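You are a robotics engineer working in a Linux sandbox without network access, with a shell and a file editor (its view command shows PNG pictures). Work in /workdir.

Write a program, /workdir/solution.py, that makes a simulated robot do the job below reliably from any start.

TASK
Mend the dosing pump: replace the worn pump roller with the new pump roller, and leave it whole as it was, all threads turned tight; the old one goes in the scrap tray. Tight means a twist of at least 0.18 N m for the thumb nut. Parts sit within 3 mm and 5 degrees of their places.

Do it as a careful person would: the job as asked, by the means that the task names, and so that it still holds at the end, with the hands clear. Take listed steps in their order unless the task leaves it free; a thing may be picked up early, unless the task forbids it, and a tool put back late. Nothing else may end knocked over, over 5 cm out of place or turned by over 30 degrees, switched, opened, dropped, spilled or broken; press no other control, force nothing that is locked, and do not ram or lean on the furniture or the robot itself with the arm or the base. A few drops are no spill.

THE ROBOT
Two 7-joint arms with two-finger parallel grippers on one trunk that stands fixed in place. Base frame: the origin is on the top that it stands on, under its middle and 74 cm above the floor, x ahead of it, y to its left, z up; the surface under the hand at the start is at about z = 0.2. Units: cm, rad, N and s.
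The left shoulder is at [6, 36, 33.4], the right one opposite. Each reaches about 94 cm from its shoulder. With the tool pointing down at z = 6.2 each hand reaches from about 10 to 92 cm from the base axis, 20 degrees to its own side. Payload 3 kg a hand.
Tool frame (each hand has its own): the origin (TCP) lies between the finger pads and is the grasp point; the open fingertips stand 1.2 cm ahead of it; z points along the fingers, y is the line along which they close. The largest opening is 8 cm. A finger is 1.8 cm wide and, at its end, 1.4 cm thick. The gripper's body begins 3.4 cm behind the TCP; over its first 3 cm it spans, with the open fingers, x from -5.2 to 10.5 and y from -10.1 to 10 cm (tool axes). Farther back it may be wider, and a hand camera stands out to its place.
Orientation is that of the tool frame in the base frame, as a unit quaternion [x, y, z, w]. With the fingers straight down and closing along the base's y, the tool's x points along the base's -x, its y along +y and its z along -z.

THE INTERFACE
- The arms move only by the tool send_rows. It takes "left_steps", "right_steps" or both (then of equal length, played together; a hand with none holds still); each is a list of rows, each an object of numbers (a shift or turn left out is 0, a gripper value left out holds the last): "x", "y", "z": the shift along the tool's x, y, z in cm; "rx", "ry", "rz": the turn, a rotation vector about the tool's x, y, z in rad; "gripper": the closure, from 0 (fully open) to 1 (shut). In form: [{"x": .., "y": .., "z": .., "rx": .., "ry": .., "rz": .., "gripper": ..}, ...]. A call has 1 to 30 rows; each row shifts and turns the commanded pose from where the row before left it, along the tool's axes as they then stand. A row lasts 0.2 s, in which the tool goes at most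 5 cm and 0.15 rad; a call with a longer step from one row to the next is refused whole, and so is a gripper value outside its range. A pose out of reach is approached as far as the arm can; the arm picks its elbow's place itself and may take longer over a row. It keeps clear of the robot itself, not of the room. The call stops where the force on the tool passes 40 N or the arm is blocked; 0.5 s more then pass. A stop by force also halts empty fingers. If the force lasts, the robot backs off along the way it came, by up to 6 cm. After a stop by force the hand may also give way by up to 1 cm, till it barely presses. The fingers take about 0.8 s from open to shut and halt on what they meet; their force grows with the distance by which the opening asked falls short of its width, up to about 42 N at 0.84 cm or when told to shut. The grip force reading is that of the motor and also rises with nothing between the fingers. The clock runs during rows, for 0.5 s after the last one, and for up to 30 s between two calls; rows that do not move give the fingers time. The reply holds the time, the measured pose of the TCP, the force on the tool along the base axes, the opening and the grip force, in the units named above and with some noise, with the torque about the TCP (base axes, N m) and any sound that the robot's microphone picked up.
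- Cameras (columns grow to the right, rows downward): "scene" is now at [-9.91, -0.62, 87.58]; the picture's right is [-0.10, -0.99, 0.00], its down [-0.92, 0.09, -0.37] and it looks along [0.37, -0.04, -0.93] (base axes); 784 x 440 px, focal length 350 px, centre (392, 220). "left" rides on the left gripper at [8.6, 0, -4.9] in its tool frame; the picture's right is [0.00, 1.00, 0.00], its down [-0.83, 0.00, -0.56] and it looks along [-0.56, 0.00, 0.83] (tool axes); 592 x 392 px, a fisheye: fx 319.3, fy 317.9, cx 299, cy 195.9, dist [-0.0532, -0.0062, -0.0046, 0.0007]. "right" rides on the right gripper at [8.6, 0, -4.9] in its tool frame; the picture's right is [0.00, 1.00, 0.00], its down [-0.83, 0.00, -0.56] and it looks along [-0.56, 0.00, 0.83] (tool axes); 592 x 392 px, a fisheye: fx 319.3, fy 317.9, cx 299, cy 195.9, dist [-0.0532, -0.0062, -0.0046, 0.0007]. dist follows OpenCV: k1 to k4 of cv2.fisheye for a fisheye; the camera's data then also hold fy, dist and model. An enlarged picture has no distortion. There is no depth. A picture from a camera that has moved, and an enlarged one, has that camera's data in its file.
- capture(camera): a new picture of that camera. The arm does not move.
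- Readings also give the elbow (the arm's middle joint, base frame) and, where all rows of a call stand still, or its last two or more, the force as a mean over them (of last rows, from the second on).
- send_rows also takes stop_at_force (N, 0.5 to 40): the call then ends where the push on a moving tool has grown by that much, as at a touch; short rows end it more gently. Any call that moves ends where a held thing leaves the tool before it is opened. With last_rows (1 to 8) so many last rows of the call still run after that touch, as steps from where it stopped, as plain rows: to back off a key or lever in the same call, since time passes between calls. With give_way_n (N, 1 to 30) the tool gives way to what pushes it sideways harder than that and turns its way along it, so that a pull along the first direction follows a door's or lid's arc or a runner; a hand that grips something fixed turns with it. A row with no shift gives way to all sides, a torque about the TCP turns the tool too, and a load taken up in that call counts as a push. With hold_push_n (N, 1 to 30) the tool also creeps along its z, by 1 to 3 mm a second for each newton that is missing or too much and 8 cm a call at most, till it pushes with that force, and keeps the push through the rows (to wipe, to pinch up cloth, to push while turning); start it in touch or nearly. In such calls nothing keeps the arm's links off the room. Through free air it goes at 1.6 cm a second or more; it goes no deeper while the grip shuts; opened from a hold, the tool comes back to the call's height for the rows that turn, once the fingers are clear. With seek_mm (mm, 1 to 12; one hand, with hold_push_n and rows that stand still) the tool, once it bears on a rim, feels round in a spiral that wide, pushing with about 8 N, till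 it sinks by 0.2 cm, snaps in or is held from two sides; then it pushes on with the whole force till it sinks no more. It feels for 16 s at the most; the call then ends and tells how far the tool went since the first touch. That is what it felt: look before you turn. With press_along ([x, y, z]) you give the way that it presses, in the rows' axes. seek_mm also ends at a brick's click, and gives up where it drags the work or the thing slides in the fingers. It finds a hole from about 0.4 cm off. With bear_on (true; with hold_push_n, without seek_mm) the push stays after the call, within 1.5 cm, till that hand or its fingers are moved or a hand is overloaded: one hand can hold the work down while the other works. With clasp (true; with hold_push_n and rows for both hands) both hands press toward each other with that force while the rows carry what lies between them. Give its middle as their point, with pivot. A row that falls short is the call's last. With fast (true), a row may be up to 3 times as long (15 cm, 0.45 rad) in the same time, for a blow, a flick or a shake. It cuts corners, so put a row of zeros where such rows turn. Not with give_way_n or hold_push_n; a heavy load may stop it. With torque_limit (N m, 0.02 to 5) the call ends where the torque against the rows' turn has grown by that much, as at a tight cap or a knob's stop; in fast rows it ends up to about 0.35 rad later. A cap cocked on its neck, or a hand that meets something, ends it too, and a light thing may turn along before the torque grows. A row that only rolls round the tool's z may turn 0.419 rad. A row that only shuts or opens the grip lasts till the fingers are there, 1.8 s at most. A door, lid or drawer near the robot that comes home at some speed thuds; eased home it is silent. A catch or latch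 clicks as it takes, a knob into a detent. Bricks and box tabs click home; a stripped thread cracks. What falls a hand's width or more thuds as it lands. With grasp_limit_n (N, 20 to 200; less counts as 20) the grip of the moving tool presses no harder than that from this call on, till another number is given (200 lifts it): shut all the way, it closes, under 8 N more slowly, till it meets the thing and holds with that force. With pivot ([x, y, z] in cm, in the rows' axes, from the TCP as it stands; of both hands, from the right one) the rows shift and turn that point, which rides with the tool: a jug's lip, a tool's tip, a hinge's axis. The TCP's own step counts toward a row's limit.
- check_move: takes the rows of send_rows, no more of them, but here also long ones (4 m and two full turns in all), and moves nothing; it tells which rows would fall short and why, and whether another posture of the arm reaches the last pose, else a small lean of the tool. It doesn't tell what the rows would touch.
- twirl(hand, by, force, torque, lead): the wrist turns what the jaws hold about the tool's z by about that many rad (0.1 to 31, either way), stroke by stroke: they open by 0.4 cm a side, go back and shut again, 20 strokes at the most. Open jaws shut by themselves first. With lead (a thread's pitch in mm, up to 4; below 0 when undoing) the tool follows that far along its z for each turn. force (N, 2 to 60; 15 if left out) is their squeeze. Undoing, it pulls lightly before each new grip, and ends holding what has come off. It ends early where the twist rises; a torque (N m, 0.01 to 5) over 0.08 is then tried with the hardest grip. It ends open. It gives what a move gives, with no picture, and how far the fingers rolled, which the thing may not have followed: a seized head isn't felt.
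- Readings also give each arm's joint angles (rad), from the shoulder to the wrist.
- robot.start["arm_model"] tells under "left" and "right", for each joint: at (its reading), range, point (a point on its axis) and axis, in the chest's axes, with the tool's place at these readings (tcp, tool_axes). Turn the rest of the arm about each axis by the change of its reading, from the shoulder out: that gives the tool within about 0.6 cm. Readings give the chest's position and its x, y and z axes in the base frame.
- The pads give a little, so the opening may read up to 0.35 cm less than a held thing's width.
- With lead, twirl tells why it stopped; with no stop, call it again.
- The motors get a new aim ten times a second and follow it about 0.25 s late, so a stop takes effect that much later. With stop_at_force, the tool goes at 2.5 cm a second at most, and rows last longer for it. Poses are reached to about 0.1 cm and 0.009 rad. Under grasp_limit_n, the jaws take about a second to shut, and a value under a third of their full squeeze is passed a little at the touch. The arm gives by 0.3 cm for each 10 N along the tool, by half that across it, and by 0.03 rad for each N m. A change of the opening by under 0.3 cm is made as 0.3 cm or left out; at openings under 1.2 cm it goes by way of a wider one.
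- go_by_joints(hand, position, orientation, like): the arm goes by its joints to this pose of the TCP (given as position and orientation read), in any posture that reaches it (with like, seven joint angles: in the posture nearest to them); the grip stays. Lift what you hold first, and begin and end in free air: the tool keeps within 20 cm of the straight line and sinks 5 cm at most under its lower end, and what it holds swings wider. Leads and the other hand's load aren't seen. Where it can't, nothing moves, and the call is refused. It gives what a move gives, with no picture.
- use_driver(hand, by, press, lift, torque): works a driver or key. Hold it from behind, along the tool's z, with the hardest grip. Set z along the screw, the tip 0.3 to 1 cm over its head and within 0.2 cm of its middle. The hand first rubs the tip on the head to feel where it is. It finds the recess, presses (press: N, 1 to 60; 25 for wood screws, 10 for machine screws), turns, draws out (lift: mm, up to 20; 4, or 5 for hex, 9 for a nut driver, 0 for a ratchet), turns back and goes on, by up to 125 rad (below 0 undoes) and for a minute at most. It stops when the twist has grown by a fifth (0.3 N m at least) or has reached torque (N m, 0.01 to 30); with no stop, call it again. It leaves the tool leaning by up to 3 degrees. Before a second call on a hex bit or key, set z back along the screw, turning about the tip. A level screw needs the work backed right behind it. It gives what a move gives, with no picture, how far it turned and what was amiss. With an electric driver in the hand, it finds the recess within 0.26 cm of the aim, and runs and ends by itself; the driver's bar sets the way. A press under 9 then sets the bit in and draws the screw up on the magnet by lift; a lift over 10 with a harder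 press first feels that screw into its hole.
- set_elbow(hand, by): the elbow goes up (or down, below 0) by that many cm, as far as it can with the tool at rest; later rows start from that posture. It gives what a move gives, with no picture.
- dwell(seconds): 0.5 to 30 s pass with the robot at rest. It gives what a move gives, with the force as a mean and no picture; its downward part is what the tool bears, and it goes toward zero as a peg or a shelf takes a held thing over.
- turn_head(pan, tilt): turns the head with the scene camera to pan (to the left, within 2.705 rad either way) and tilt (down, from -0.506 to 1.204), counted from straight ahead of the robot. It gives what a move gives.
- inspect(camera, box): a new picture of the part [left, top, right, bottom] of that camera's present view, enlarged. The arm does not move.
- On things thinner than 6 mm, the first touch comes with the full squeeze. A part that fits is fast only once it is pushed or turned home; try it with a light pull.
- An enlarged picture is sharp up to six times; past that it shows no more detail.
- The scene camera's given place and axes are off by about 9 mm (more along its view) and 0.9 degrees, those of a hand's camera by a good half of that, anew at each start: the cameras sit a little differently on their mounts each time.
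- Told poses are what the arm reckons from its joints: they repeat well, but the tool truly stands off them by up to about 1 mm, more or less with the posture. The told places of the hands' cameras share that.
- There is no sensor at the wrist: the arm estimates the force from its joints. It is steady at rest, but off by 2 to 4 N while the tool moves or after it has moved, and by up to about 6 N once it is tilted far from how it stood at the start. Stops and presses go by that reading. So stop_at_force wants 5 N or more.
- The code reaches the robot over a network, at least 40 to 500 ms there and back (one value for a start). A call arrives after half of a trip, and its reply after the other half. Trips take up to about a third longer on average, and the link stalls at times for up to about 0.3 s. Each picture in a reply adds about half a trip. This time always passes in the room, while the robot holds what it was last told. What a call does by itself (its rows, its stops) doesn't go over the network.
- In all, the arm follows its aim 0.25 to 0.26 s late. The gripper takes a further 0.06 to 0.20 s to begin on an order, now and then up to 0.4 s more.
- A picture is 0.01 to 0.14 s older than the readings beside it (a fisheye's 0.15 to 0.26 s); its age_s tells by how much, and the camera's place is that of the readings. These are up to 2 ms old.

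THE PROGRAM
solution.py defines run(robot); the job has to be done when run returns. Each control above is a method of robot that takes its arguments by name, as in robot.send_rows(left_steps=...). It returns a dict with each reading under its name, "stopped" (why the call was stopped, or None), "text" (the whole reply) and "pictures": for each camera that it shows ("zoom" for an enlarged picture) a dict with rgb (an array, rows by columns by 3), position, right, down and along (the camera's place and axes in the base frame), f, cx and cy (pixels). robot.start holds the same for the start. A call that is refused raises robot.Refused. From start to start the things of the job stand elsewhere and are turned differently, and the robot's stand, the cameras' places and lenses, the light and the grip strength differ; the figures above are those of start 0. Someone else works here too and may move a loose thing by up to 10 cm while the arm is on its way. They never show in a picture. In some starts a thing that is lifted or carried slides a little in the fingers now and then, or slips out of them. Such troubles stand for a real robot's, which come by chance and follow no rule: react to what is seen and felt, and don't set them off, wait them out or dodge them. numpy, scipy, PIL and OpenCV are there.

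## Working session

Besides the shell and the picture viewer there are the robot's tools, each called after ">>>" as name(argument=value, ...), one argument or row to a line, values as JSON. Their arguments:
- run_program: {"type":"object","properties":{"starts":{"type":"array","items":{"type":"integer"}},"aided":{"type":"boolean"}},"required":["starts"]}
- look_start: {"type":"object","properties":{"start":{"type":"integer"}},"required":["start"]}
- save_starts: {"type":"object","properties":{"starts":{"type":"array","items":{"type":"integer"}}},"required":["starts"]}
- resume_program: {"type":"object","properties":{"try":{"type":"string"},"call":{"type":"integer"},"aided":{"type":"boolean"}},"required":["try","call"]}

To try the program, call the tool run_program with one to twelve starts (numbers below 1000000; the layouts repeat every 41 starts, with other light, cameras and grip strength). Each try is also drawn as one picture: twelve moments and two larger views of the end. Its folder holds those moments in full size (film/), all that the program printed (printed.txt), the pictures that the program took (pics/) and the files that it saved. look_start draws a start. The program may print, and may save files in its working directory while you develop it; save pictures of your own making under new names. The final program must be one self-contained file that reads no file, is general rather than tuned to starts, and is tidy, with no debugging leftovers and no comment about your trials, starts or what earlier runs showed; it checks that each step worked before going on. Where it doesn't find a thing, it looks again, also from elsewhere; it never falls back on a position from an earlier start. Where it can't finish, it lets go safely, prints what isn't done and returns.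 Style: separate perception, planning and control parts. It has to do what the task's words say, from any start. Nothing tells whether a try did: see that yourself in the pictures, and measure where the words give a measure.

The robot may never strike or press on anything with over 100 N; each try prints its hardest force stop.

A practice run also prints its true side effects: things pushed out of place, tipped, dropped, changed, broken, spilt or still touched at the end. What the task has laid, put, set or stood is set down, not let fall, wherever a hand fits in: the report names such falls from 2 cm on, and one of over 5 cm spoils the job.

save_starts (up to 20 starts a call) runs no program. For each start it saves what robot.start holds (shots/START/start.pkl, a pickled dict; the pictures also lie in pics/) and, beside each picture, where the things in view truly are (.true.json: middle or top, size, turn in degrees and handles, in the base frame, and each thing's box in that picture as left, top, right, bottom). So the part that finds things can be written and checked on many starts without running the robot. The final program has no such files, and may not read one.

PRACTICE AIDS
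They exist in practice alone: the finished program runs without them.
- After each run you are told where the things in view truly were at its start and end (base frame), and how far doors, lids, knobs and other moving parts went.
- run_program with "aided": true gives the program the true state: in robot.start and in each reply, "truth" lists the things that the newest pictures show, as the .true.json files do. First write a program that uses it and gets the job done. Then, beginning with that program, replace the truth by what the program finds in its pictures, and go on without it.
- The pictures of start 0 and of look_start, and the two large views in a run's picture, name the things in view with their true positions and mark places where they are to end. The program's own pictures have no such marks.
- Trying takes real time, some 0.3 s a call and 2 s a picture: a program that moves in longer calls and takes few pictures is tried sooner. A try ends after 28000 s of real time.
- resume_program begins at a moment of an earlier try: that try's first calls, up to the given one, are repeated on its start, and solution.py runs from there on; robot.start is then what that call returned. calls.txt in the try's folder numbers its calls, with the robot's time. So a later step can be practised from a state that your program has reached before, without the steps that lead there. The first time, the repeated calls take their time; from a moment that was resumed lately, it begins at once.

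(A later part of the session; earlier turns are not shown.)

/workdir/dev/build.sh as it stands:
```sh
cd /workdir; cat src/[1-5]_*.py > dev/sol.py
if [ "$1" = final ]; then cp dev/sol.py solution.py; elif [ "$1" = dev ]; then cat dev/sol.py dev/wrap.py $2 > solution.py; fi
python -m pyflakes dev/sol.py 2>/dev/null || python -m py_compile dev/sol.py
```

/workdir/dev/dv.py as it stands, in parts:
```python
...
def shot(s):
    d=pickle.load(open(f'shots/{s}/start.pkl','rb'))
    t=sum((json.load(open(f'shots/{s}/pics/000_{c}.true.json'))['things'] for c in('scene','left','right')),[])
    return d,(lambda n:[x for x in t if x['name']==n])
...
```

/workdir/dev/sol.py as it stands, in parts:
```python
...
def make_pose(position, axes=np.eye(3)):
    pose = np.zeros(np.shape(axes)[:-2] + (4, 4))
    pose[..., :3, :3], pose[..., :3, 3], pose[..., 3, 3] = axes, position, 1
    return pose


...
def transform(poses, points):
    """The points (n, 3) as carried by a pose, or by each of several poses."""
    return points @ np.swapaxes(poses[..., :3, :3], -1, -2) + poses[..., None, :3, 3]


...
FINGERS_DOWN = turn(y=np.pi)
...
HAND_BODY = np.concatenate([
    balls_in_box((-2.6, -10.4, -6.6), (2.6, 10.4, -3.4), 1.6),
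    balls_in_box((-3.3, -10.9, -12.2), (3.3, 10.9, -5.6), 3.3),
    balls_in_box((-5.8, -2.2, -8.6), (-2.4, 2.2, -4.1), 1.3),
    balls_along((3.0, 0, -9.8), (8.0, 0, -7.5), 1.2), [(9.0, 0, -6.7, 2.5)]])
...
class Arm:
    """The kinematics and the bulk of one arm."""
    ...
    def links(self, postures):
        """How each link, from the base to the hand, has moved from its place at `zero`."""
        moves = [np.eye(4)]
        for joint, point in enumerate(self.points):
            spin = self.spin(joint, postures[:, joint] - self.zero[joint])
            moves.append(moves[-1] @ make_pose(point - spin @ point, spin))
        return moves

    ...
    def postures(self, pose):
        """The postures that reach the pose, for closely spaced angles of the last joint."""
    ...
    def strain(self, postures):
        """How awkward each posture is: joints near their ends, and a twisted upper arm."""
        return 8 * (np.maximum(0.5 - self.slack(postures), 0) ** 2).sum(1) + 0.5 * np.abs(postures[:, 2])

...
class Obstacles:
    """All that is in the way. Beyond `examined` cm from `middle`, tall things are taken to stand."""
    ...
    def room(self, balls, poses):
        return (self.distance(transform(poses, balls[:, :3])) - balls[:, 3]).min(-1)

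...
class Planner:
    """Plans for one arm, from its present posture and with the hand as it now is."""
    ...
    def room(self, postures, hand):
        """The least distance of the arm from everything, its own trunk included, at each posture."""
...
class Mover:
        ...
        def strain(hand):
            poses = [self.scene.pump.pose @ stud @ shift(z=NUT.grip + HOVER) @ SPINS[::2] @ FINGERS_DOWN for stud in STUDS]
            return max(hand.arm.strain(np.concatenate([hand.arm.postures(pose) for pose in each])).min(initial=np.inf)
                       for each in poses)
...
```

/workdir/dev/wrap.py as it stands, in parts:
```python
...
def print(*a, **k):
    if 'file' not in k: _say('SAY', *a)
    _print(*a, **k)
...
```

```bash
cd /workdir && for r in runs/014_start11 runs/014_start13 runs/014_start23 runs/012_start1; do echo $r; grep -B1 "twirl" $r/out.txt | grep -v '^--' | sed -E "s/ +/ /g; s/'force': 25, //; s/Mz [-0-9.]+ //; s/\{[^}]*\}//; s/F \[[^]]*\]//" | cut -c1-170; done
```

```text
runs/014_start11
[121] .74 send_rows r 3  [20.99 16.57 10.39]  w 3.72 q [ 1.06 0.38 0.23 2.23 -0.17 0.55 -0.11] 
[195] .75 twirl r 0  [21.05 16.46 10.57]  w 3.9 q [ 0.25 0.71 1.04 2.17 -0.91 0.8 -3.31] -16.249 
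[196] .76 send_rows r 1  [21.01 16.56 10.69]  w 3.9 q [ 0.25 0.71 1.04 2.17 -0.91 0.81 -3.31] 
[271] .77 twirl r 0  [21.03 16.48 10.93]  w 3.9 q [ 0.22 0.73 1.07 2.17 -0.95 0.81 -3.29] -15.708 
[272] .78 send_rows r 1  [21.01 16.58 11.01]  w 3.9 q [ 0.22 0.73 1.08 2.17 -0.95 0.82 -3.29] 
[304] .79 twirl r 0  [21.08 16.46 11.62]  w 2.5 q [ 0.19 0.73 1.1 2.18 -0.95 0.83 -3.3 ] -6.283 STOP it has come off its thread and is still held 
[366] .121 send_rows r 4  [21.01 4.42 10.31]  w 3.64 q [-0.24 0.71 1.32 2.53 -1.14 0.78 0.29] 
[439] .122 twirl r 0  [21.07 4.41 10.52]  w 3.87 q [-0.28 0.82 1.36 2.52 -1.21 0.87 -3.37] -16.249 
[440] .123 send_rows r 1  [21.06 4.39 10.61]  w 3.87 q [-0.29 0.82 1.36 2.52 -1.21 0.87 -3.37] 
[502] .124 twirl r 0  [21.06 4.42 10.75]  w 3.87 q [-0.27 0.77 1.35 2.52 -1.16 0.83 -3.4 ] -12.566 
[504] .125 send_rows r 1  [21.05 4.43 10.9 ]  w 3.87 q [-0.28 0.77 1.36 2.52 -1.15 0.84 -3.4 ] 
[549] .126 twirl r 0  [21.02 4.47 11.49]  w 2.47 q [-0.28 0.71 1.37 2.53 -1.1 0.8 -3.25] -9.25 STOP it has come off its thread and is still held 
[1127] .498 send_rows r 19  [21.02 16.46 11. ]  w 2.44 q [ 0.74 0.41 0.53 2.23 -0.37 0.58 -0.03] STOP stopped in row 9 (right hand): the force on the tool changed by as m
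[1192] .499 twirl r 0  [21.01 16.49 10.69]  w 3.87 q [ 1.53 0.37 -0.23 2.25 0.15 0.52 2.07] 18.151 
[1193] .500 send_rows r 1  [21.01 16.49 10.69]  w 3.87 q [ 1.53 0.37 -0.23 2.25 0.15 0.52 2.07] 
[1255] .501 twirl r 0  [20.98 16.51 10.48]  w 3.87 q [ 1.55 0.38 -0.24 2.24 0.17 0.54 2.07] 15.708 
[1258] .503 send_rows r 1  [21.01 16.43 10.47]  w 3.87 q [ 1.59 0.38 -0.28 2.24 0.21 0.54 2.05] 
[1292] .504 twirl r 0  [21.01 16.49 10.37]  w 3.87 q [ 0.82 0.41 0.45 2.23 -0.33 0.56 -0.93] 3.648 STOP the twist at the wrist rose to the torque asked for 
[1351] .546 send_rows r 19  [21.02 4.53 11.01]  w 2.44 q [ 0.56 0.14 0.61 2.63 -0.21 0.39 -0.21] STOP stopped in row 9 (right hand): the force on the tool changed by as m
[1416] .547 twirl r 0  [20.95 4.59 10.7 ]  w 3.85 q [ 0.85 0.13 0.35 2.63 -0.11 0.38 1.82] 17.802 
[1418] .548 send_rows r 1  [20.99 4.49 10.7 ]  w 3.85 q [ 0.85 0.13 0.35 2.63 -0.11 0.38 1.81] 
[1480] .549 twirl r 0  [21. 4.58 10.44]  w 3.85 q [ 0.88 0.14 0.32 2.62 -0.13 0.38 1.84] 15.708 
[1481] .550 send_rows r 1  [21.03 4.47 10.44]  w 3.85 q [ 0.88 0.14 0.32 2.63 -0.13 0.38 1.84] 
[1517] .551 twirl r 0  [21.01 4.5 10.26]  w 3.87 q [ 0.47 0.18 0.69 2.61 -0.33 0.41 -0.82] 4.363 STOP the twist at the wrist rose to the torque asked for 
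runs/014_start13
[108] .73 send_rows r 4  [25.96 16.55 10.33]  w 3.71 q [ 0.77 0.45 0.43 2.17 -0.33 0.59 0. ] 
[182] .74 twirl r 0  [25.97 16.54 10.71]  w 3.88 q [ 0.19 0.75 1.04 2.11 -0.94 0.84 -3.28] -16.249 
[183] .75 send_rows r 1  [25.95 16.55 10.6 ]  w 3.88 q [ 0.19 0.76 1.04 2.11 -0.94 0.84 -3.28] 
[257] .76 twirl r 0  [25.98 16.5 10.86]  w 3.88 q [ 0.18 0.75 1.04 2.12 -0.93 0.83 -3.28] -15.708 
[258] .77 send_rows r 1  [25.99 16.49 10.97]  w 3.88 q [ 0.18 0.75 1.04 2.12 -0.93 0.83 -3.28] 
[290] .78 twirl r 0  [25.97 16.54 11.64]  w 2.45 q [ 0.17 0.74 1.06 2.12 -0.92 0.84 -3.29] -6.283 STOP it has come off its thread and is still held 
[337] .117 send_rows r 3  [25.96 4.5 10.35]  w 3.64 q [ 0.12 0.31 0.91 2.53 -0.56 0.48 0.1 ] 
[404] .118 twirl r 0  [26. 4.48 10.66]  w 3.88 q [-0.29 0.71 1.29 2.48 -1.11 0.79 -3.38] -16.406 
[404] .119 send_rows r 1  [26. 4.48 10.66]  w 3.88 q [-0.29 0.71 1.29 2.48 -1.11 0.79 -3.38] 
[479] .120 twirl r 0  [26.01 4.48 11. ]  w 3.88 q [-0.28 0.68 1.29 2.48 -1.06 0.76 -3.43] -15.708 
[480] .121 send_rows r 1  [26.01 4.48 11. ]  w 3.88 q [-0.28 0.67 1.29 2.48 -1.06 0.76 -3.43] 
[511] .122 twirl r 0  [26.07 4.47 11.54]  w 2.45 q [-0.29 0.64 1.29 2.48 -1.01 0.74 -3.29] -6.109 STOP it has come off its thread and is still held 
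[849] .389 send_rows r 19  [25.99 16.4 10.95]  w 2.48 q [ 0.58 0.48 0.61 2.16 -0.46 0.64 -3.17] STOP stopped in row 9 (right hand): the force on the tool changed by as mu
[913] .390 twirl r 0  [25.99 16.54 10.6 ]  w 3.88 q [ 0.79 0.44 0.41 2.16 -0.29 0.61 -0.14] 18.85 
[914] .391 send_rows r 1  [26.03 16.4 10.71]  w 3.88 q [ 0.79 0.43 0.41 2.16 -0.29 0.61 -0.14] 
[980] .392 twirl r 0  [25.96 16.54 10.4 ]  w 3.88 q [ 1.62 0.44 -0.41 2.16 0.31 0.6 2.07] 18.326 
[981] .393 send_rows r 1  [25.99 16.42 10.38]  w 3.88 q [ 1.66 0.45 -0.44 2.16 0.34 0.6 2.05] 
[1003] .394 twirl r 0  [25.99 16.4 10.33]  w 3.88 q [ 1.09 0.41 0.11 2.17 -0.08 0.57 -0.34] 0.367 STOP the twist at the wrist rose to the torque asked for 
[1060] .441 send_rows r 19  [25.98 4.45 11.03]  w 2.48 q [ 1.01 0.15 0.1 2.57 -0.06 0.42 -0.67] STOP stopped in row 10 (right hand): the force on the tool changed by as m
[1125] .442 twirl r 0  [26.02 4.45 10.66]  w 3.88 q [ 0.95 0.17 0.15 2.56 -0.1 0.43 1.82] 18.151 
[1126] .443 send_rows r 1  [26.02 4.45 10.66]  w 3.88 q [ 0.95 0.17 0.15 2.56 -0.1 0.43 1.82] 
[1188] .444 twirl r 0  [25.99 4.48 10.37]  w 3.88 q [ 0.88 0.18 0.22 2.54 -0.13 0.45 1.84] 15.708 
[1189] .445 send_rows r 1  [26.02 4.49 10.5 ]  w 3.88 q [ 0.88 0.18 0.22 2.54 -0.13 0.45 1.84] 
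[1224] .446 twirl r 0  [25.95 4.52 10.26]  w 3.88 q [ 0.4 0.24 0.66 2.54 -0.36 0.46 -1.04] 4.084 STOP the twist at the wrist rose to the torque asked for 
runs/014_start23
[160] .101 send_rows l 1  [30.84 41.58 10.37]  w 3.69 q [ 0.89 0.32 -1.31 2.71 -2.4 -0.46 0.39] 
[222] .102 twirl l 0  [30.91 41.53 10.54]  w 3.9 q [ 1. 0.46 -1.49 2.77 -2.12 -0.56 1.65] -14.137 
[223] .103 send_rows l 1  [30.83 41.6 10.64]  w 3.9 q [ 1.01 0.46 -1.49 2.77 -2.12 -0.57 1.65] 
[299] .104 twirl l 0  [30.9 41.54 11.08]  w 3.97 q [ 1.05 0.47 -1.52 2.77 -2.14 -0.58 1.7 ] -15.708 
[300] .105 send_rows l 1  [30.83 41.6 10.96]  w 3.97 q [ 1.04 0.47 -1.52 2.77 -2.13 -0.57 1.69] 
[345] .106 twirl l 0  [30.94 41.55 11.64]  w 2.46 q [ 1.09 0.45 -1.56 2.76 -2.18 -0.58 1.76] -9.425 STOP it has come off its thread and is still held 
[416] .156 send_rows l 4  [30.91 29.53 10.4 ]  w 3.65 q [ 1.39 0.36 -1.34 2.71 -2.34 -0.49 0.97] 
[485] .157 twirl l 0  [30.9 29.59 10.51]  w 3.89 q [ 1.48 0.48 -1.48 2.76 -2.12 -0.58 1.6 ] -13.456 
[486] .158 send_rows l 1  [30.96 29.5 10.74]  w 3.89 q [ 1.49 0.48 -1.48 2.75 -2.14 -0.58 1.62] 
[560] .159 twirl l 0  [30.92 29.59 10.94]  w 3.88 q [ 1.53 0.48 -1.52 2.77 -2.13 -0.58 1.65] -15.708 
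[562] .161 send_rows l 1  [30.88 29.58 11. ]  w 3.88 q [ 1.53 0.47 -1.52 2.76 -2.15 -0.57 1.66] 
[607] .162 twirl l 0  [30.92 29.55 11.67]  w 2.48 q [ 1.56 0.45 -1.55 2.75 -2.2 -0.58 1.72] -9.425 STOP it has come off its thread and is still held 
[992] .443 send_rows l 20  [30.99 41.54 11.11]  w 2.45 q [ 1.73 -0.34 -1.73 2.71 2.37 -0.49 -0.86] STOP stopped in row 9 (left hand): the force on the tool changed by as 
[1056] .444 twirl l 0  [31.01 41.51 10.73]  w 3.86 q [ 1.67 -0.48 -1.65 2.76 2.15 -0.57 -3.28] 18.326 
[1057] .445 send_rows l 1  [31.01 41.51 10.73]  w 3.86 q [ 1.67 -0.48 -1.65 2.76 2.15 -0.57 -3.28] 
[1119] .446 twirl l 0  [30.91 41.54 10.53]  w 3.86 q [ 1.71 -0.48 -1.69 2.75 2.16 -0.58 -3.31] 15.708 
[1120] .447 send_rows l 1  [31. 41.58 10.54]  w 3.86 q [ 1.71 -0.48 -1.69 2.74 2.16 -0.58 -3.31] 
[1155] .448 twirl l 0  [30.98 41.58 10.46]  w 3.87 q [ 2.05 -0.2 -2.15 2.66 2.71 -0.41 -0.39] 3.63 STOP the twist at the wrist rose to the torque asked for 
[1516] .682 send_rows l 19  [30.95 29.56 10.99]  w 2.44 q [-1.76 -0.32 1.81 2.69 -2.44 -0.49 -2.14] STOP stopped in row 10 (left hand): the force on the tool changed by a
[1579] .683 twirl l 0  [30.93 29.51 10.76]  w 3.86 q [-2.05 -0.18 2.19 2.65 -2.76 -0.41 -3.35] 17.279 
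[1580] .684 send_rows l 1  [30.97 29.51 10.66]  w 3.86 q [-2.06 -0.18 2.2 2.65 -2.76 -0.4 -3.36] 
[1643] .685 twirl l 0  [31. 29.57 10.41]  w 3.87 q [-2.07 -0.19 2.19 2.66 -2.71 -0.39 -3.43] 15.708 
[1646] .688 send_rows l 1  [30.89 29.58 10.39]  w 3.87 q [-2.07 -0.18 2.19 2.66 -2.71 -0.39 -3.43] 
[1681] .689 twirl l 0  [30.97 29.48 10.25]  w 3.87 q [-1.71 -0.39 1.72 2.75 -2.22 -0.49 -1.64] 4.538 STOP the twist at the wrist rose to the torque asked for 
runs/012_start1
[99] .75 send_rows r 4  [31.05 21.55 10.4 ]  w 3.7 q [ 0.88 0.57 0.29 1.91 -0.25 0.69 -0.16] 
[171] .76 twirl r 0  [31.03 21.52 10.67]  w 3.89 q [ 0.32 0.84 0.93 1.86 -0.87 0.91 -3.28] -16.074 
[172] .77 send_rows r 1  [31.03 21.52 10.67]  w 3.89 q [ 0.32 0.84 0.93 1.86 -0.87 0.91 -3.28] 
[246] .78 twirl r 0  [31.06 21.44 10.83]  w 3.86 q [ 0.3 0.84 0.95 1.87 -0.88 0.9 -3.29] -15.708 
[247] .79 send_rows r 1  [31.02 21.53 11.04]  w 3.86 q [ 0.31 0.84 0.95 1.87 -0.87 0.91 -3.29] 
[278] .80 twirl r 0  [31.06 21.47 11.57]  w 2.48 q [ 0.3 0.84 0.96 1.87 -0.87 0.92 -3.3 ] -6.283 STOP it has come off its thread and is still held 
[322] .120 send_rows r 4  [31.08 9.57 10.32]  w 3.66 q [ 0.53 0.37 0.5 2.32 -0.35 0.53 -0.1 ] 
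[396] .121 twirl r 0  [31.03 9.46 10.57]  w 3.86 q [-0.07 0.7 1.1 2.26 -0.95 0.79 -3.39] -16.249 
[397] .122 send_rows r 1  [31.09 9.58 10.67]  w 3.86 q [-0.06 0.7 1.1 2.25 -0.94 0.8 -3.4 ] 
[473] .123 twirl r 0  [31.04 9.48 10.85]  w 3.86 q [-0.07 0.69 1.11 2.26 -0.94 0.79 -3.4 ] -15.708 
[474] .124 send_rows r 1  [31.09 9.59 10.97]  w 3.86 q [-0.07 0.69 1.11 2.25 -0.94 0.79 -3.4 ] 
[506] .125 twirl r 0  [31.05 9.52 11.53]  w 2.48 q [-0.08 0.68 1.13 2.26 -0.93 0.8 -3.41] -6.283 STOP it has come off its thread and is still held 
[793] .379 send_rows r 18  [31.06 21.54 11.03]  w 2.44 q [ 0.37 0.79 0.87 1.87 -0.78 0.87 -3.08] STOP stopped in row 9 (right hand): the force on the tool changed by as m
[858] .380 twirl r 0  [31.06 21.45 10.89]  w 3.86 q [ 0.76 0.59 0.42 1.91 -0.34 0.72 -0.18] 18.85 
[859] .381 send_rows r 1  [31.02 21.53 10.67]  w 3.86 q [ 0.76 0.59 0.42 1.91 -0.35 0.71 -0.17] 
[925] .382 twirl r 0  [31.05 21.5 10.42]  w 3.86 q [ 1.43 0.57 -0.28 1.91 0.24 0.69 2.07] 18.326 
[926] .383 send_rows r 1  [31.06 21.5 10.44]  w 3.86 q [ 1.46 0.58 -0.31 1.91 0.27 0.69 2.05] 
[947] .384 twirl r 0  [31.06 21.47 10.4 ]  w 3.86 q [ 0.94 0.56 0.23 1.92 -0.18 0.69 -0.29] 0.367 STOP the twist at the wrist rose to the torque asked for 
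[993] .423 send_rows r 19  [31.04 9.43 11. ]  w 2.48 q [ 0.79 0.31 0.26 2.33 -0.17 0.52 -0.38] STOP stopped in row 9 (right hand): the force on the tool changed by as muc
[1059] .424 twirl r 0  [31.07 9.45 10.73]  w 3.89 q [ 1.55 0.35 -0.46 2.32 0.32 0.55 2.07] 18.5 
[1060] .425 send_rows r 1  [31.07 9.45 10.73]  w 3.89 q [ 1.55 0.35 -0.46 2.32 0.32 0.55 2.07] 
[1124] .426 twirl r 0  [31.03 9.51 10.48]  w 3.96 q [ 1.54 0.35 -0.45 2.32 0.32 0.53 2.07] 15.708 
[1125] .427 send_rows r 1  [31.06 9.4 10.38]  w 3.96 q [ 1.53 0.35 -0.44 2.32 0.32 0.53 2.07] 
[1161] .428 twirl r 0  [31.06 9.44 10.32]  w 3.86 q [ 0.8 0.33 0.26 2.33 -0.16 0.51 -0.99] 3.63 STOP the twist at the wrist rose to the torque asked for 
```

```bash
cd /workdir && grep -E "^\[" runs/015_start28/out.txt | cut -c1-200 | head -90; sed -n '/development wrapper/,$p' runs/015_start28/solution.py | tail -40
```

```text
[147.7] start [30.99 41.52 10.35] F [ 0.6 -0.5 -0.8] w 3.67 q [-1.33  0.35  1.33  2.71  2.34 -0.48 -0.69]  
[149.1]  back [31.01 41.49 10.35] F [-0.7  0.7 -0.6] w 3.67 q [-1.4   0.41  1.42  2.74  2.23 -0.52 -1.48]  
[159.0] undo [31.02 41.53 10.25] F [-0.1  0.4 -1.1] w 3.86 q [-1.02  0.2   0.91  2.65  2.75 -0.4  -0.07] -2.007 
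[160.2]  back [31.   41.52 10.45] F [-0.2 -1.  -1.1] w 3.86 q [-1.08  0.2   0.99  2.66  2.7  -0.4  -0.28]  
[170.6] undo [31.01 41.52 10.45] F [-1.3  0.  -0.3] w 3.91 q [-0.82  0.16  0.68  2.64  2.87 -0.39  1.52] -2.007 
[171.7]  back [31.   41.53 10.44] F [ 0.8 -0.3 -1.5] w 3.91 q [-0.8   0.16  0.67  2.64  2.88 -0.39  2.05]  
[200.4] undo [30.96 41.47 10.4 ] F [ 0.4  0.1 -1.5] w 3.91 q [-1.    0.19  0.89  2.65  2.77 -0.4   1.02] -2.007 
[201.8]  back [30.99 41.51 10.48] F [ 0.6  0.2 -0.4] w 3.91 q [-0.81  0.16  0.68  2.63  2.88 -0.4   1.72]  
[230.0] undo [31.02 41.52 10.46] F [ 0.6 -1.4 -0.1] w 3.86 q [-1.03  0.2   0.94  2.65  2.73 -0.41  0.75] -2.007 
[231.1]  back [31.   41.55 10.45] F [ 0.6  0.  -0.3] w 3.86 q [-0.9   0.17  0.78  2.64  2.82 -0.4   1.18]  
[255.8] undo [30.99 41.5  10.46] F [-0.5 -0.9 -0.1] w 3.86 q [-0.95  0.18  0.84  2.64  2.8  -0.4   1.08] -2.007 
[257.2]  back [30.97 41.47 10.47] F [ 0.6  0.3 -0.2] w 3.86 q [-0.85  0.17  0.72  2.63  2.86 -0.4   1.9 ]  
[285.8] undo [30.99 41.52 10.55] F [ 1.1 -0.6 -0.8] w 3.9 q [-1.05  0.19  0.96  2.65  2.74 -0.41  0.88] -2.007 
[286.9]  back [30.97 41.5  10.54] F [ 1.4  0.2 -0.1] w 3.9 q [-0.89  0.16  0.76  2.64  2.85 -0.4   1.44]  
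[311.3] undo [30.99 41.52 10.53] F [-0.1 -1.4 -1.3] w 3.86 q [-0.85  0.16  0.72  2.64  2.87 -0.4   1.31] -2.007 
[312.7]  back [31.   41.63 10.57] F [-0.5 -0.9 -0.2] w 3.86 q [-0.83  0.16  0.7   2.63  2.86 -0.4   2.07]  
[341.2] undo [31.03 41.53 10.51] F [ 0.5 -0.7 -0.2] w 3.91 q [-1.02  0.19  0.92  2.64  2.75 -0.41  1.04] -2.007 
[342.5]  back [30.97 41.53 10.62] F [ 0.8 -0.4 -0.1] w 3.91 q [-0.84  0.16  0.7   2.63  2.88 -0.4   1.73]  
[380.2] undo [31.04 41.53 10.54] F [ 0.2 -0.3  0.3] w 3.88 q [-1.12  0.21  1.04  2.66  2.67 -0.41  0.7 ] -2.007 
[381.3]  back [30.95 41.51 10.68] F [-0.2  0.  -0.8] w 3.88 q [-1.    0.18  0.9   2.65  2.78 -0.41  1.08]  
[412.6] undo [30.9  41.73 10.66] F [ 0.3 -6.3 -0.6] w 2.51 q [-0.93  0.16  0.77  2.63  2.88 -0.4   2.05] -0.75 the arm has no room for the strokes
[413.7] down [30.9  41.72 10.66] F [ 0.3 -0.8 -0.3] w 2.49 q [-0.93  0.16  0.77  2.63  2.88 -0.4   2.05]  stopped in row 3 (left hand): the force on the tool changed by as much as was asked; the comma
[414.9] open [30.9  41.72 10.66] F [ 0.3 -0.9 -0.5] w 3.78 q [-0.93  0.16  0.77  2.63  2.88 -0.4   2.05]  
[415.9]  back [30.94 41.88 10.65] F [ 0.9 -0.6 -0.5] w 3.78 q [-0.93  0.17  0.77  2.63  2.88 -0.4   2.05]  
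[424.0] tighten [31.35 41.52 10.72] F [-0.3  0.8 -1.3] w 3.91 q [-1.2   0.24  1.13  2.65  2.62 -0.43  0.37] 2.007 
[425.9]  back [31.05 41.61 10.59] F [ 0.2 -0.1  1.1] w 3.91 q [-0.86  0.16  0.72  2.63  2.88 -0.4   2.05]  
[434.1] tighten [31.17 41.51 10.64] F [ 0.2 -0.3 -1.6] w 3.91 q [-1.16  0.23  1.09  2.66  2.64 -0.43  0.34] 2.007 
[436.1]  back [31.   41.64 10.55] F [-0.2 -0.4  0.1] w 3.91 q [-0.84  0.15  0.7   2.64  2.88 -0.39  2.05]  
[444.2] tighten [31.12 41.53 10.61] F [ 0.  -0.7  0.2] w 3.88 q [-1.12  0.21  1.05  2.65  2.67 -0.42  0.3 ] 2.007 
[446.2]  back [30.98 41.63 10.51] F [ 0.  -0.1 -0.9] w 3.88 q [-0.87  0.16  0.73  2.64  2.86 -0.39  2.06]  
[454.3] tighten [31.11 41.51 10.54] F [ 0.2 -0.1 -0.1] w 3.86 q [-1.11  0.22  1.04  2.66  2.66 -0.42  0.31] 2.007 
[456.3]  back [30.99 41.66 10.54] F [ 0.5 -0.2 -1.1] w 3.86 q [-0.83  0.16  0.69  2.64  2.88 -0.39  2.05]  
[464.4] tighten [31.1  41.51 10.58] F [-0.1  0.4 -1.7] w 3.88 q [-1.14  0.21  1.06  2.66  2.67 -0.41  0.3 ] 2.007 
[466.3]  back [31.05 41.6  10.48] F [ 0.2 -0.3 -1.5] w 3.88 q [-0.81  0.16  0.67  2.63  2.88 -0.39  2.05]  
[474.4] tighten [31.03 41.59 10.52] F [ 0.9  0.8 -0.9] w 3.9 q [-1.1   0.21  1.03  2.66  2.67 -0.41  0.29] 2.007 
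[476.4]  back [31.01 41.47 10.47] F [ 0.   0.  -0.5] w 3.9 q [-0.83  0.16  0.69  2.64  2.88 -0.39  2.05]  
[484.5] tighten [31.07 41.52 10.51] F [ 0.7 -1.2  0.1] w 3.91 q [-1.14  0.22  1.06  2.66  2.65 -0.42  0.32] 2.007 
[486.5]  back [30.98 41.5  10.41] F [ 0.1  0.8 -0.4] w 3.91 q [-0.84  0.16  0.7   2.64  2.88 -0.39  2.06]  
[494.6] tighten [31.08 41.45 10.45] F [-0.2  0.4 -1.6] w 3.9 q [-1.15  0.23  1.08  2.66  2.63 -0.42  0.35] 2.007 
[496.6]  back [30.96 41.64 10.39] F [-0.1  0.  -0.7] w 3.9 q [-0.84  0.16  0.69  2.63  2.88 -0.39  2.05]  
[504.7] tighten [31.11 41.52 10.35] F [-0.7 -0.7 -0.6] w 3.86 q [-1.12  0.23  1.05  2.66  2.65 -0.41  0.33] 2.007 
[506.6]  back [31.04 41.73 10.45] F [-0.7 -0.4  0.3] w 3.86 q [-0.78  0.15  0.65  2.64  2.87 -0.39  2.06]  
[521.0] tighten [31.06 41.66 10.39] F [ 0.6 -0.1 -0.5] w 3.86 q [-0.92  0.17  0.81  2.64  2.79 -0.39  1.39] 0.541 the twist at the wrist rose to the torque asked for
```

```bash
cd /workdir && sh dev/build.sh && cat dev/dv.py | head -60; cat > dev/t19.py <<'E'
from dv import *
st=shot(4)[0]
arm=Arm(st,'left')
far=Obstacles([],np.array([[500,0,0,1.]]),np.zeros(3),1000)
pl=Planner(arm,arm.zero,HAND_BODY,far,np.zeros((0,7)))
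print(arm.axes[6]@arm.tool_at_zero[:3,2], Arm(st,'right').axes[6]@Arm(st,'right').tool_at_zero[:3,2])
for p in [(31,51.5,10.3),(31,51.5,14.3),(31,39.5,10.3),(31,29.5,10.3)]:
    T=make_pose(p)@FINGERS_DOWN
    q=arm.postures(T); q=q[q[:,1]>0]
    r=pl.room(q,HAND_BODY); s=arm.strain(q)
    print(p,len(q))
    o=np.argsort(q[:,4])
    for i in o[::max(len(o)//14,1)]: print('  ',q[i].round(2),'room %.1f strain %.1f'%(r[i],s[i]))
E
python dev/t19.py
```

```text
import sys,json,pickle,time,glob; sys.path.insert(0,'dev')
from sol import *
np.set_printoptions(precision=2,suppress=True,linewidth=170)
def yaw(T): return np.degrees(np.arctan2(T[1,0],T[0,0]))
def shot(s):
    d=pickle.load(open(f'shots/{s}/start.pkl','rb'))
    t=sum((json.load(open(f'shots/{s}/pics/000_{c}.true.json'))['things'] for c in('scene','left','right')),[])
    return d,(lambda n:[x for x in t if x['name']==n])
def draw(v,items,centre=None,half=None,size=400,label=''):
    if centre is None:
        px=v.project(transform(items[0][1],items[0][0].points)); centre=(px.min(0)+px.max(0))/2; half=half or np.ptp(px,axis=0).max()*0.75
    k=size/2/half; M=np.array([[k,0,size/2-k*centre[0]],[0,k,size/2-k*centre[1]]])
    im=np.uint8(cv2.warpAffine(v.rgb,M,(size,size),flags=cv2.INTER_CUBIC).clip(0,255)).copy()
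    for (sh,T),col in zip(items,[(255,0,255),(0,255,0),(0,255,255),(255,128,0)]*9):
        for p in outline(v,sh,T).pixels: cv2.circle(im,tuple(np.rint(M@[*p,1]).astype(int).tolist()),1,col,-1)
    cv2.putText(im,str(label),(4,16),0,0.5,(255,0,0),2)
    return im
def sheet(ims,cols,path='dev/a.png'):
    ims=list(ims)
    while len(ims)%cols: ims.append(ims[0]*0)
    cv2.imwrite(path,np.vstack([np.hstack(ims[k:k+cols]) for k in range(0,len(ims),cols)])[...,::-1])
def tr(e,name):
    t=e['truth']; t=t['things'] if isinstance(t,dict) else t
    return [x for x in t if x['name']==name]
def load(run):
    L=pickle.load(open(glob.glob(f'runs/{run}*/log.pkl')[0] if '_' not in str(run) else f'runs/{run}/log.pkl','rb'))
    return L
def view(e,raw=False,L=None):
    p=dict(e['pic']); p['rgb']=cv2.imdecode(p['png'],1); v=View.of(p)
    if raw: return v
    if e['cam']=='scene': return replace(v,pose=make_pose(-e['head_error'])@v.pose)
    m=(L[-1] if L else e)['mount'][e['cam']]
    return v if m is None else v.corrected(m)
-0.9999999999989909 0.9999999999987347
(31, 51.5, 10.3) 43
   [ 0.12  0.28 -0.81  2.53 -2.67 -0.46  2.05] room 9.4 strain 4.1
   [ 0.26  0.32 -0.98  2.55 -2.54 -0.48  1.9 ] room 9.4 strain 2.9
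   [ 0.38  0.38 -1.12  2.58 -2.4  -0.51  1.75] room 9.4 strain 2.4
   [-2.57  1.55  1.48  2.92 -1.66  1.53  0.35] room 2.2 strain 3.1
   [-2.57  0.63  1.66  2.94 -1.23  0.67  0.25] room 0.6 strain 2.5
   [-2.67  0.39  1.82  2.98 -0.99  0.46  0.1 ] room -0.5 strain 3.2
   [-2.84  0.28  2.05  3.01 -0.76  0.36 -0.05] room -0.8 strain 4.6
   [ 1.69  0.3  -1.99  3.    0.81  0.38 -1.1 ] room -2.6 strain 2.7
   [ 1.53  0.43 -1.78  2.97  1.04  0.49 -1.25] room -3.6 strain 2.4
   [ 1.44  0.73 -1.62  2.94  1.3   0.76 -1.4 ] room -3.3 strain 2.1
   [-1.56  0.44  1.22  2.6   2.29 -0.55 -2.75] room 9.4 strain 2.5
   [-1.46  0.37  1.09  2.57  2.43 -0.51 -2.9 ] room 9.4 strain 2.1
   [-1.34  0.31  0.94  2.55  2.57 -0.47 -3.05] room 9.4 strain 2.1
   [-1.2   0.27  0.76  2.53  2.7  -0.45 -3.2 ] room 9.4 strain 2.5
   [-1.03  0.24  0.56  2.51  2.84 -0.44 -3.35] room 9.4 strain 3.5
(31, 51.5, 14.3) 17
   [-2.57  1.59  1.63  2.92 -1.52  1.61  0.35] room 1.8 strain 3.4
   [-2.62  1.16  1.72  2.93 -1.34  1.2   0.3 ] room 1.1 strain 2.6
   [-2.66  0.97  1.78  2.95 -1.24  1.02  0.25] room 0.7 strain 3.0
   [-2.71  0.84  1.85  2.96 -1.15  0.9   0.2 ] room 0.3 strain 3.3
   [-2.76  0.74  1.91  2.97 -1.07  0.81  0.15] room 0.0 strain 3.7
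   [-2.82  0.66  1.98  2.98 -0.99  0.74  0.1 ] room -0.2 strain 4.2
   [ 1.91  0.5  -2.24  3.01  0.74  0.59 -1.05] room -0.9 strain 2.9
   [ 1.84  0.54 -2.16  3.    0.82  0.62 -1.1 ] room -1.6 strain 2.8
   [ 1.78  0.58 -2.08  2.99  0.89  0.67 -1.15] room -2.2 strain 2.7
   [ 1.72  0.64 -2.    2.98  0.97  0.72 -1.2 ] room -2.7 strain 2.6
   [ 1.67  0.71 -1.93  2.97  1.04  0.78 -1.25] room -3.1 strain 2.5
   [ 1.62  0.8  -1.86  2.96  1.12  0.87 -1.3 ] room -3.3 strain 2.4
   [ 1.57  0.93 -1.8   2.95  1.21  0.98 -1.35] room -3.4 strain 2.3
   [ 1.52  1.1  -1.74  2.94  1.31  1.14 -1.4 ] room -3.3 strain 2.2
   [ 1.48  1.4  -1.67  2.92  1.44  1.42 -1.45] room -3.0 strain 2.3
   [-1.54  0.2   1.09  2.52  2.79 -0.55 -3.3 ] room 9.5 strain 4.0
   [-1.48  0.19  1.01  2.51  2.84 -0.55 -3.35] room 9.8 strain 4.4
(31, 39.5, 10.3) 21
   [ 1.    0.34 -1.36  2.73 -2.34 -0.47  2.05] room 3.5 strain 4.0
   [ 1.02  0.36 -1.39  2.74 -2.29 -0.49  2.  ] room 3.5 strain 3.8
   [ 1.04  0.39 -1.42  2.75 -2.25 -0.5   1.95] room 3.5 strain 3.7
   [ 1.06  0.42 -1.44  2.76 -2.2  -0.52  1.9 ] room 3.5 strain 3.6
   [ 1.08  0.45 -1.46  2.77 -2.15 -0.55  1.85] room 3.5 strain 3.5
   [-1.35  0.44  1.46  2.76  2.17 -0.54 -2.15] room 3.5 strain 2.9
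   [-1.33  0.41  1.43  2.75  2.21 -0.52 -2.2 ] room 3.5 strain 2.6
   [-1.32  0.38  1.41  2.74  2.26 -0.5  -2.25] room 3.5 strain 2.5
   [-1.29  0.36  1.38  2.73  2.31 -0.48 -2.3 ] room 3.5 strain 2.3
   [-1.27  0.33  1.35  2.72  2.35 -0.47 -2.35] room 3.5 strain 2.2
   [-1.25  0.31  1.31  2.71  2.4  -0.45 -2.4 ] room 3.5 strain 2.1
   [-1.22  0.29  1.28  2.71  2.44 -0.44 -2.45] room 3.5 strain 2.0
   [-1.19  0.27  1.24  2.7   2.49 -0.43 -2.5 ] room 3.5 strain 2.0
   [-1.16  0.26  1.2   2.69  2.53 -0.42 -2.55] room 3.5 strain 2.0
   [-1.12  0.24  1.15  2.68  2.57 -0.42 -2.6 ] room 3.5 strain 2.0
   [-1.08  0.23  1.1   2.68  2.62 -0.41 -2.65] room 3.5 strain 2.1
   [-1.04  0.21  1.05  2.67  2.66 -0.4  -2.7 ] room 3.5 strain 2.2
   [-0.99  0.2   0.99  2.67  2.7  -0.4  -2.75] room 3.5 strain 2.4
   [-0.94  0.19  0.92  2.66  2.74 -0.4  -2.8 ] room 3.5 strain 2.6
   [-0.88  0.18  0.85  2.66  2.78 -0.39 -2.85] room 3.5 strain 2.8
   [-0.82  0.17  0.78  2.65  2.83 -0.39 -2.9 ] room 3.5 strain 3.0
(31, 29.5, 10.3) 22
   [ 0.94  0.18 -0.79  2.63 -2.8  -0.4  -3.3 ] room 4.4 strain 3.0
   [ 1.    0.19 -0.86  2.64 -2.76 -0.4  -3.35] room 4.4 strain 2.9
   [ 1.05  0.21 -0.92  2.64 -2.72 -0.41 -3.4 ] room 4.4 strain 2.9
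   [ 1.1   0.22 -0.98  2.65 -2.67 -0.41 -3.45] room 4.4 strain 3.0
   [ 1.15  0.23 -1.04  2.66 -2.63 -0.42 -3.5 ] room 4.4 strain 3.1
   [ 1.19  0.24 -1.09  2.66 -2.59 -0.42 -3.55] room 4.4 strain 3.3
   [ 1.23  0.26 -1.14  2.67 -2.55 -0.43 -3.6 ] room 4.4 strain 3.6
   [-0.92  0.43  1.41  2.74  2.2  -0.53 -1.8 ] room 4.4 strain 2.7
   [-0.9   0.4   1.39  2.73  2.25 -0.51 -1.85] room 4.4 strain 2.5
   [-0.88  0.37  1.36  2.72  2.29 -0.49 -1.9 ] room 4.4 strain 2.3
   [-0.86  0.35  1.33  2.71  2.34 -0.48 -1.95] room 4.4 strain 2.2
   [-0.83  0.33  1.29  2.7   2.39 -0.47 -2.  ] room 4.4 strain 2.1
   [-0.8   0.31  1.25  2.69  2.43 -0.45 -2.05] room 4.4 strain 2.0
   [-0.77  0.29  1.21  2.68  2.48 -0.44 -2.1 ] room 4.4 strain 2.0
   [-0.74  0.27  1.17  2.67  2.52 -0.43 -2.15] room 4.4 strain 2.0
   [-0.7   0.25  1.12  2.67  2.56 -0.43 -2.2 ] room 4.4 strain 2.0
   [-0.66  0.24  1.07  2.66  2.61 -0.42 -2.25] room 4.4 strain 2.1
   [-0.62  0.23  1.02  2.65  2.65 -0.41 -2.3 ] room 4.4 strain 2.2
   [-0.57  0.21  0.96  2.65  2.69 -0.41 -2.35] room 4.4 strain 2.3
   [-0.52  0.2   0.9   2.64  2.73 -0.4  -2.4 ] room 4.4 strain 2.5
   [-0.46  0.19  0.83  2.64  2.78 -0.4  -2.45] room 4.4 strain 2.7
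   [-0.4   0.18  0.76  2.63  2.82 -0.4  -2.5 ] room 4.4 strain 2.9
```

```bash
cd /workdir; cat > dev/t19.py <<'E'
from dv import *
st=shot(4)[0]
arm=Arm(st,'left')
def gaps(q):
    q=np.array([q]); moves=arm.links(q)
    own=[(moves[0],arm.trunk)]+[(moves[l],b) for l,b in arm.limbs[:2]]
    out=[]
    for (move,balls),fl in zip(own,(5,5,6)):
        o,r=arm.balls(q,HAND_BODY,fl)
        g=cdist(transform(inv(move),o).reshape(-1,3),balls[:,:3])-balls[:,3]-r[:,None]
        i,j=np.unravel_index(g.argmin(),g.shape); out.append(f'{g.min():.1f}(outer {i}/{len(r)} own {j}/{len(balls)})')
    return out
for q in ([0.42,-0.35,-1.25,2.99,-0.91,0.43,-2.05],[-2.79,0.39,1.96,2.99,-0.88,0.47,-2.87],[-2.65,0.55,1.73,2.95,-0.89,0.59,-0.83],[-2.77,0.39,1.94,2.99,-0.92,0.47,1.37],[0.38,-0.4,-1.22,2.98,-0.92,0.48,-1.26],[-0.1,-0.19,-0.58,3.04,-0.39,0.28,2.09],[0.17,-0.27,-0.94,3.02,-0.7,0.35,-1.32],[-1.33,0.35,1.33,2.71,2.34,-0.48,-0.69],[-2.14,-0.32,1.8,2.72,-2.4,-0.46,-2.65]):
    print(q,gaps(q))
E
python dev/t19.py
```

```text
[0.42, -0.35, -1.25, 2.99, -0.91, 0.43, -2.05] ['6.7(outer 0/55 own 10/11)', '0.4(outer 1/55 own 3/4)', '16.6(outer 3/45 own 1/7)']
[-2.79, 0.39, 1.96, 2.99, -0.88, 0.47, -2.87] ['6.6(outer 0/55 own 10/11)', '0.6(outer 1/55 own 0/4)', '16.9(outer 2/45 own 0/7)']
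[-2.65, 0.55, 1.73, 2.95, -0.89, 0.59, -0.83] ['7.7(outer 0/55 own 10/11)', '1.3(outer 1/55 own 0/4)', '14.7(outer 5/45 own 0/7)']
[-2.77, 0.39, 1.94, 2.99, -0.92, 0.47, 1.37] ['6.7(outer 0/55 own 10/11)', '0.5(outer 1/55 own 0/4)', '16.7(outer 2/45 own 0/7)']
[0.38, -0.4, -1.22, 2.98, -0.92, 0.48, -1.26] ['6.9(outer 0/55 own 10/11)', '0.8(outer 1/55 own 3/4)', '14.4(outer 5/45 own 0/7)']
[-0.1, -0.19, -0.58, 3.04, -0.39, 0.28, 2.09] ['4.8(outer 0/55 own 10/11)', '2.4(outer 1/55 own 3/4)', '15.5(outer 28/45 own 0/7)']
[0.17, -0.27, -0.94, 3.02, -0.7, 0.35, -1.32] ['5.6(outer 0/55 own 10/11)', '0.7(outer 1/55 own 3/4)', '14.1(outer 5/45 own 0/7)']
[-1.33, 0.35, 1.33, 2.71, 2.34, -0.48, -0.69] ['5.9(outer 38/55 own 6/11)', '7.7(outer 5/55 own 0/4)', '10.3(outer 3/45 own 2/7)']
[-2.14, -0.32, 1.8, 2.72, -2.4, -0.46, -2.65] ['5.4(outer 33/55 own 6/11)', '7.0(outer 12/55 own 0/4)', '9.8(outer 3/45 own 2/7)']
```

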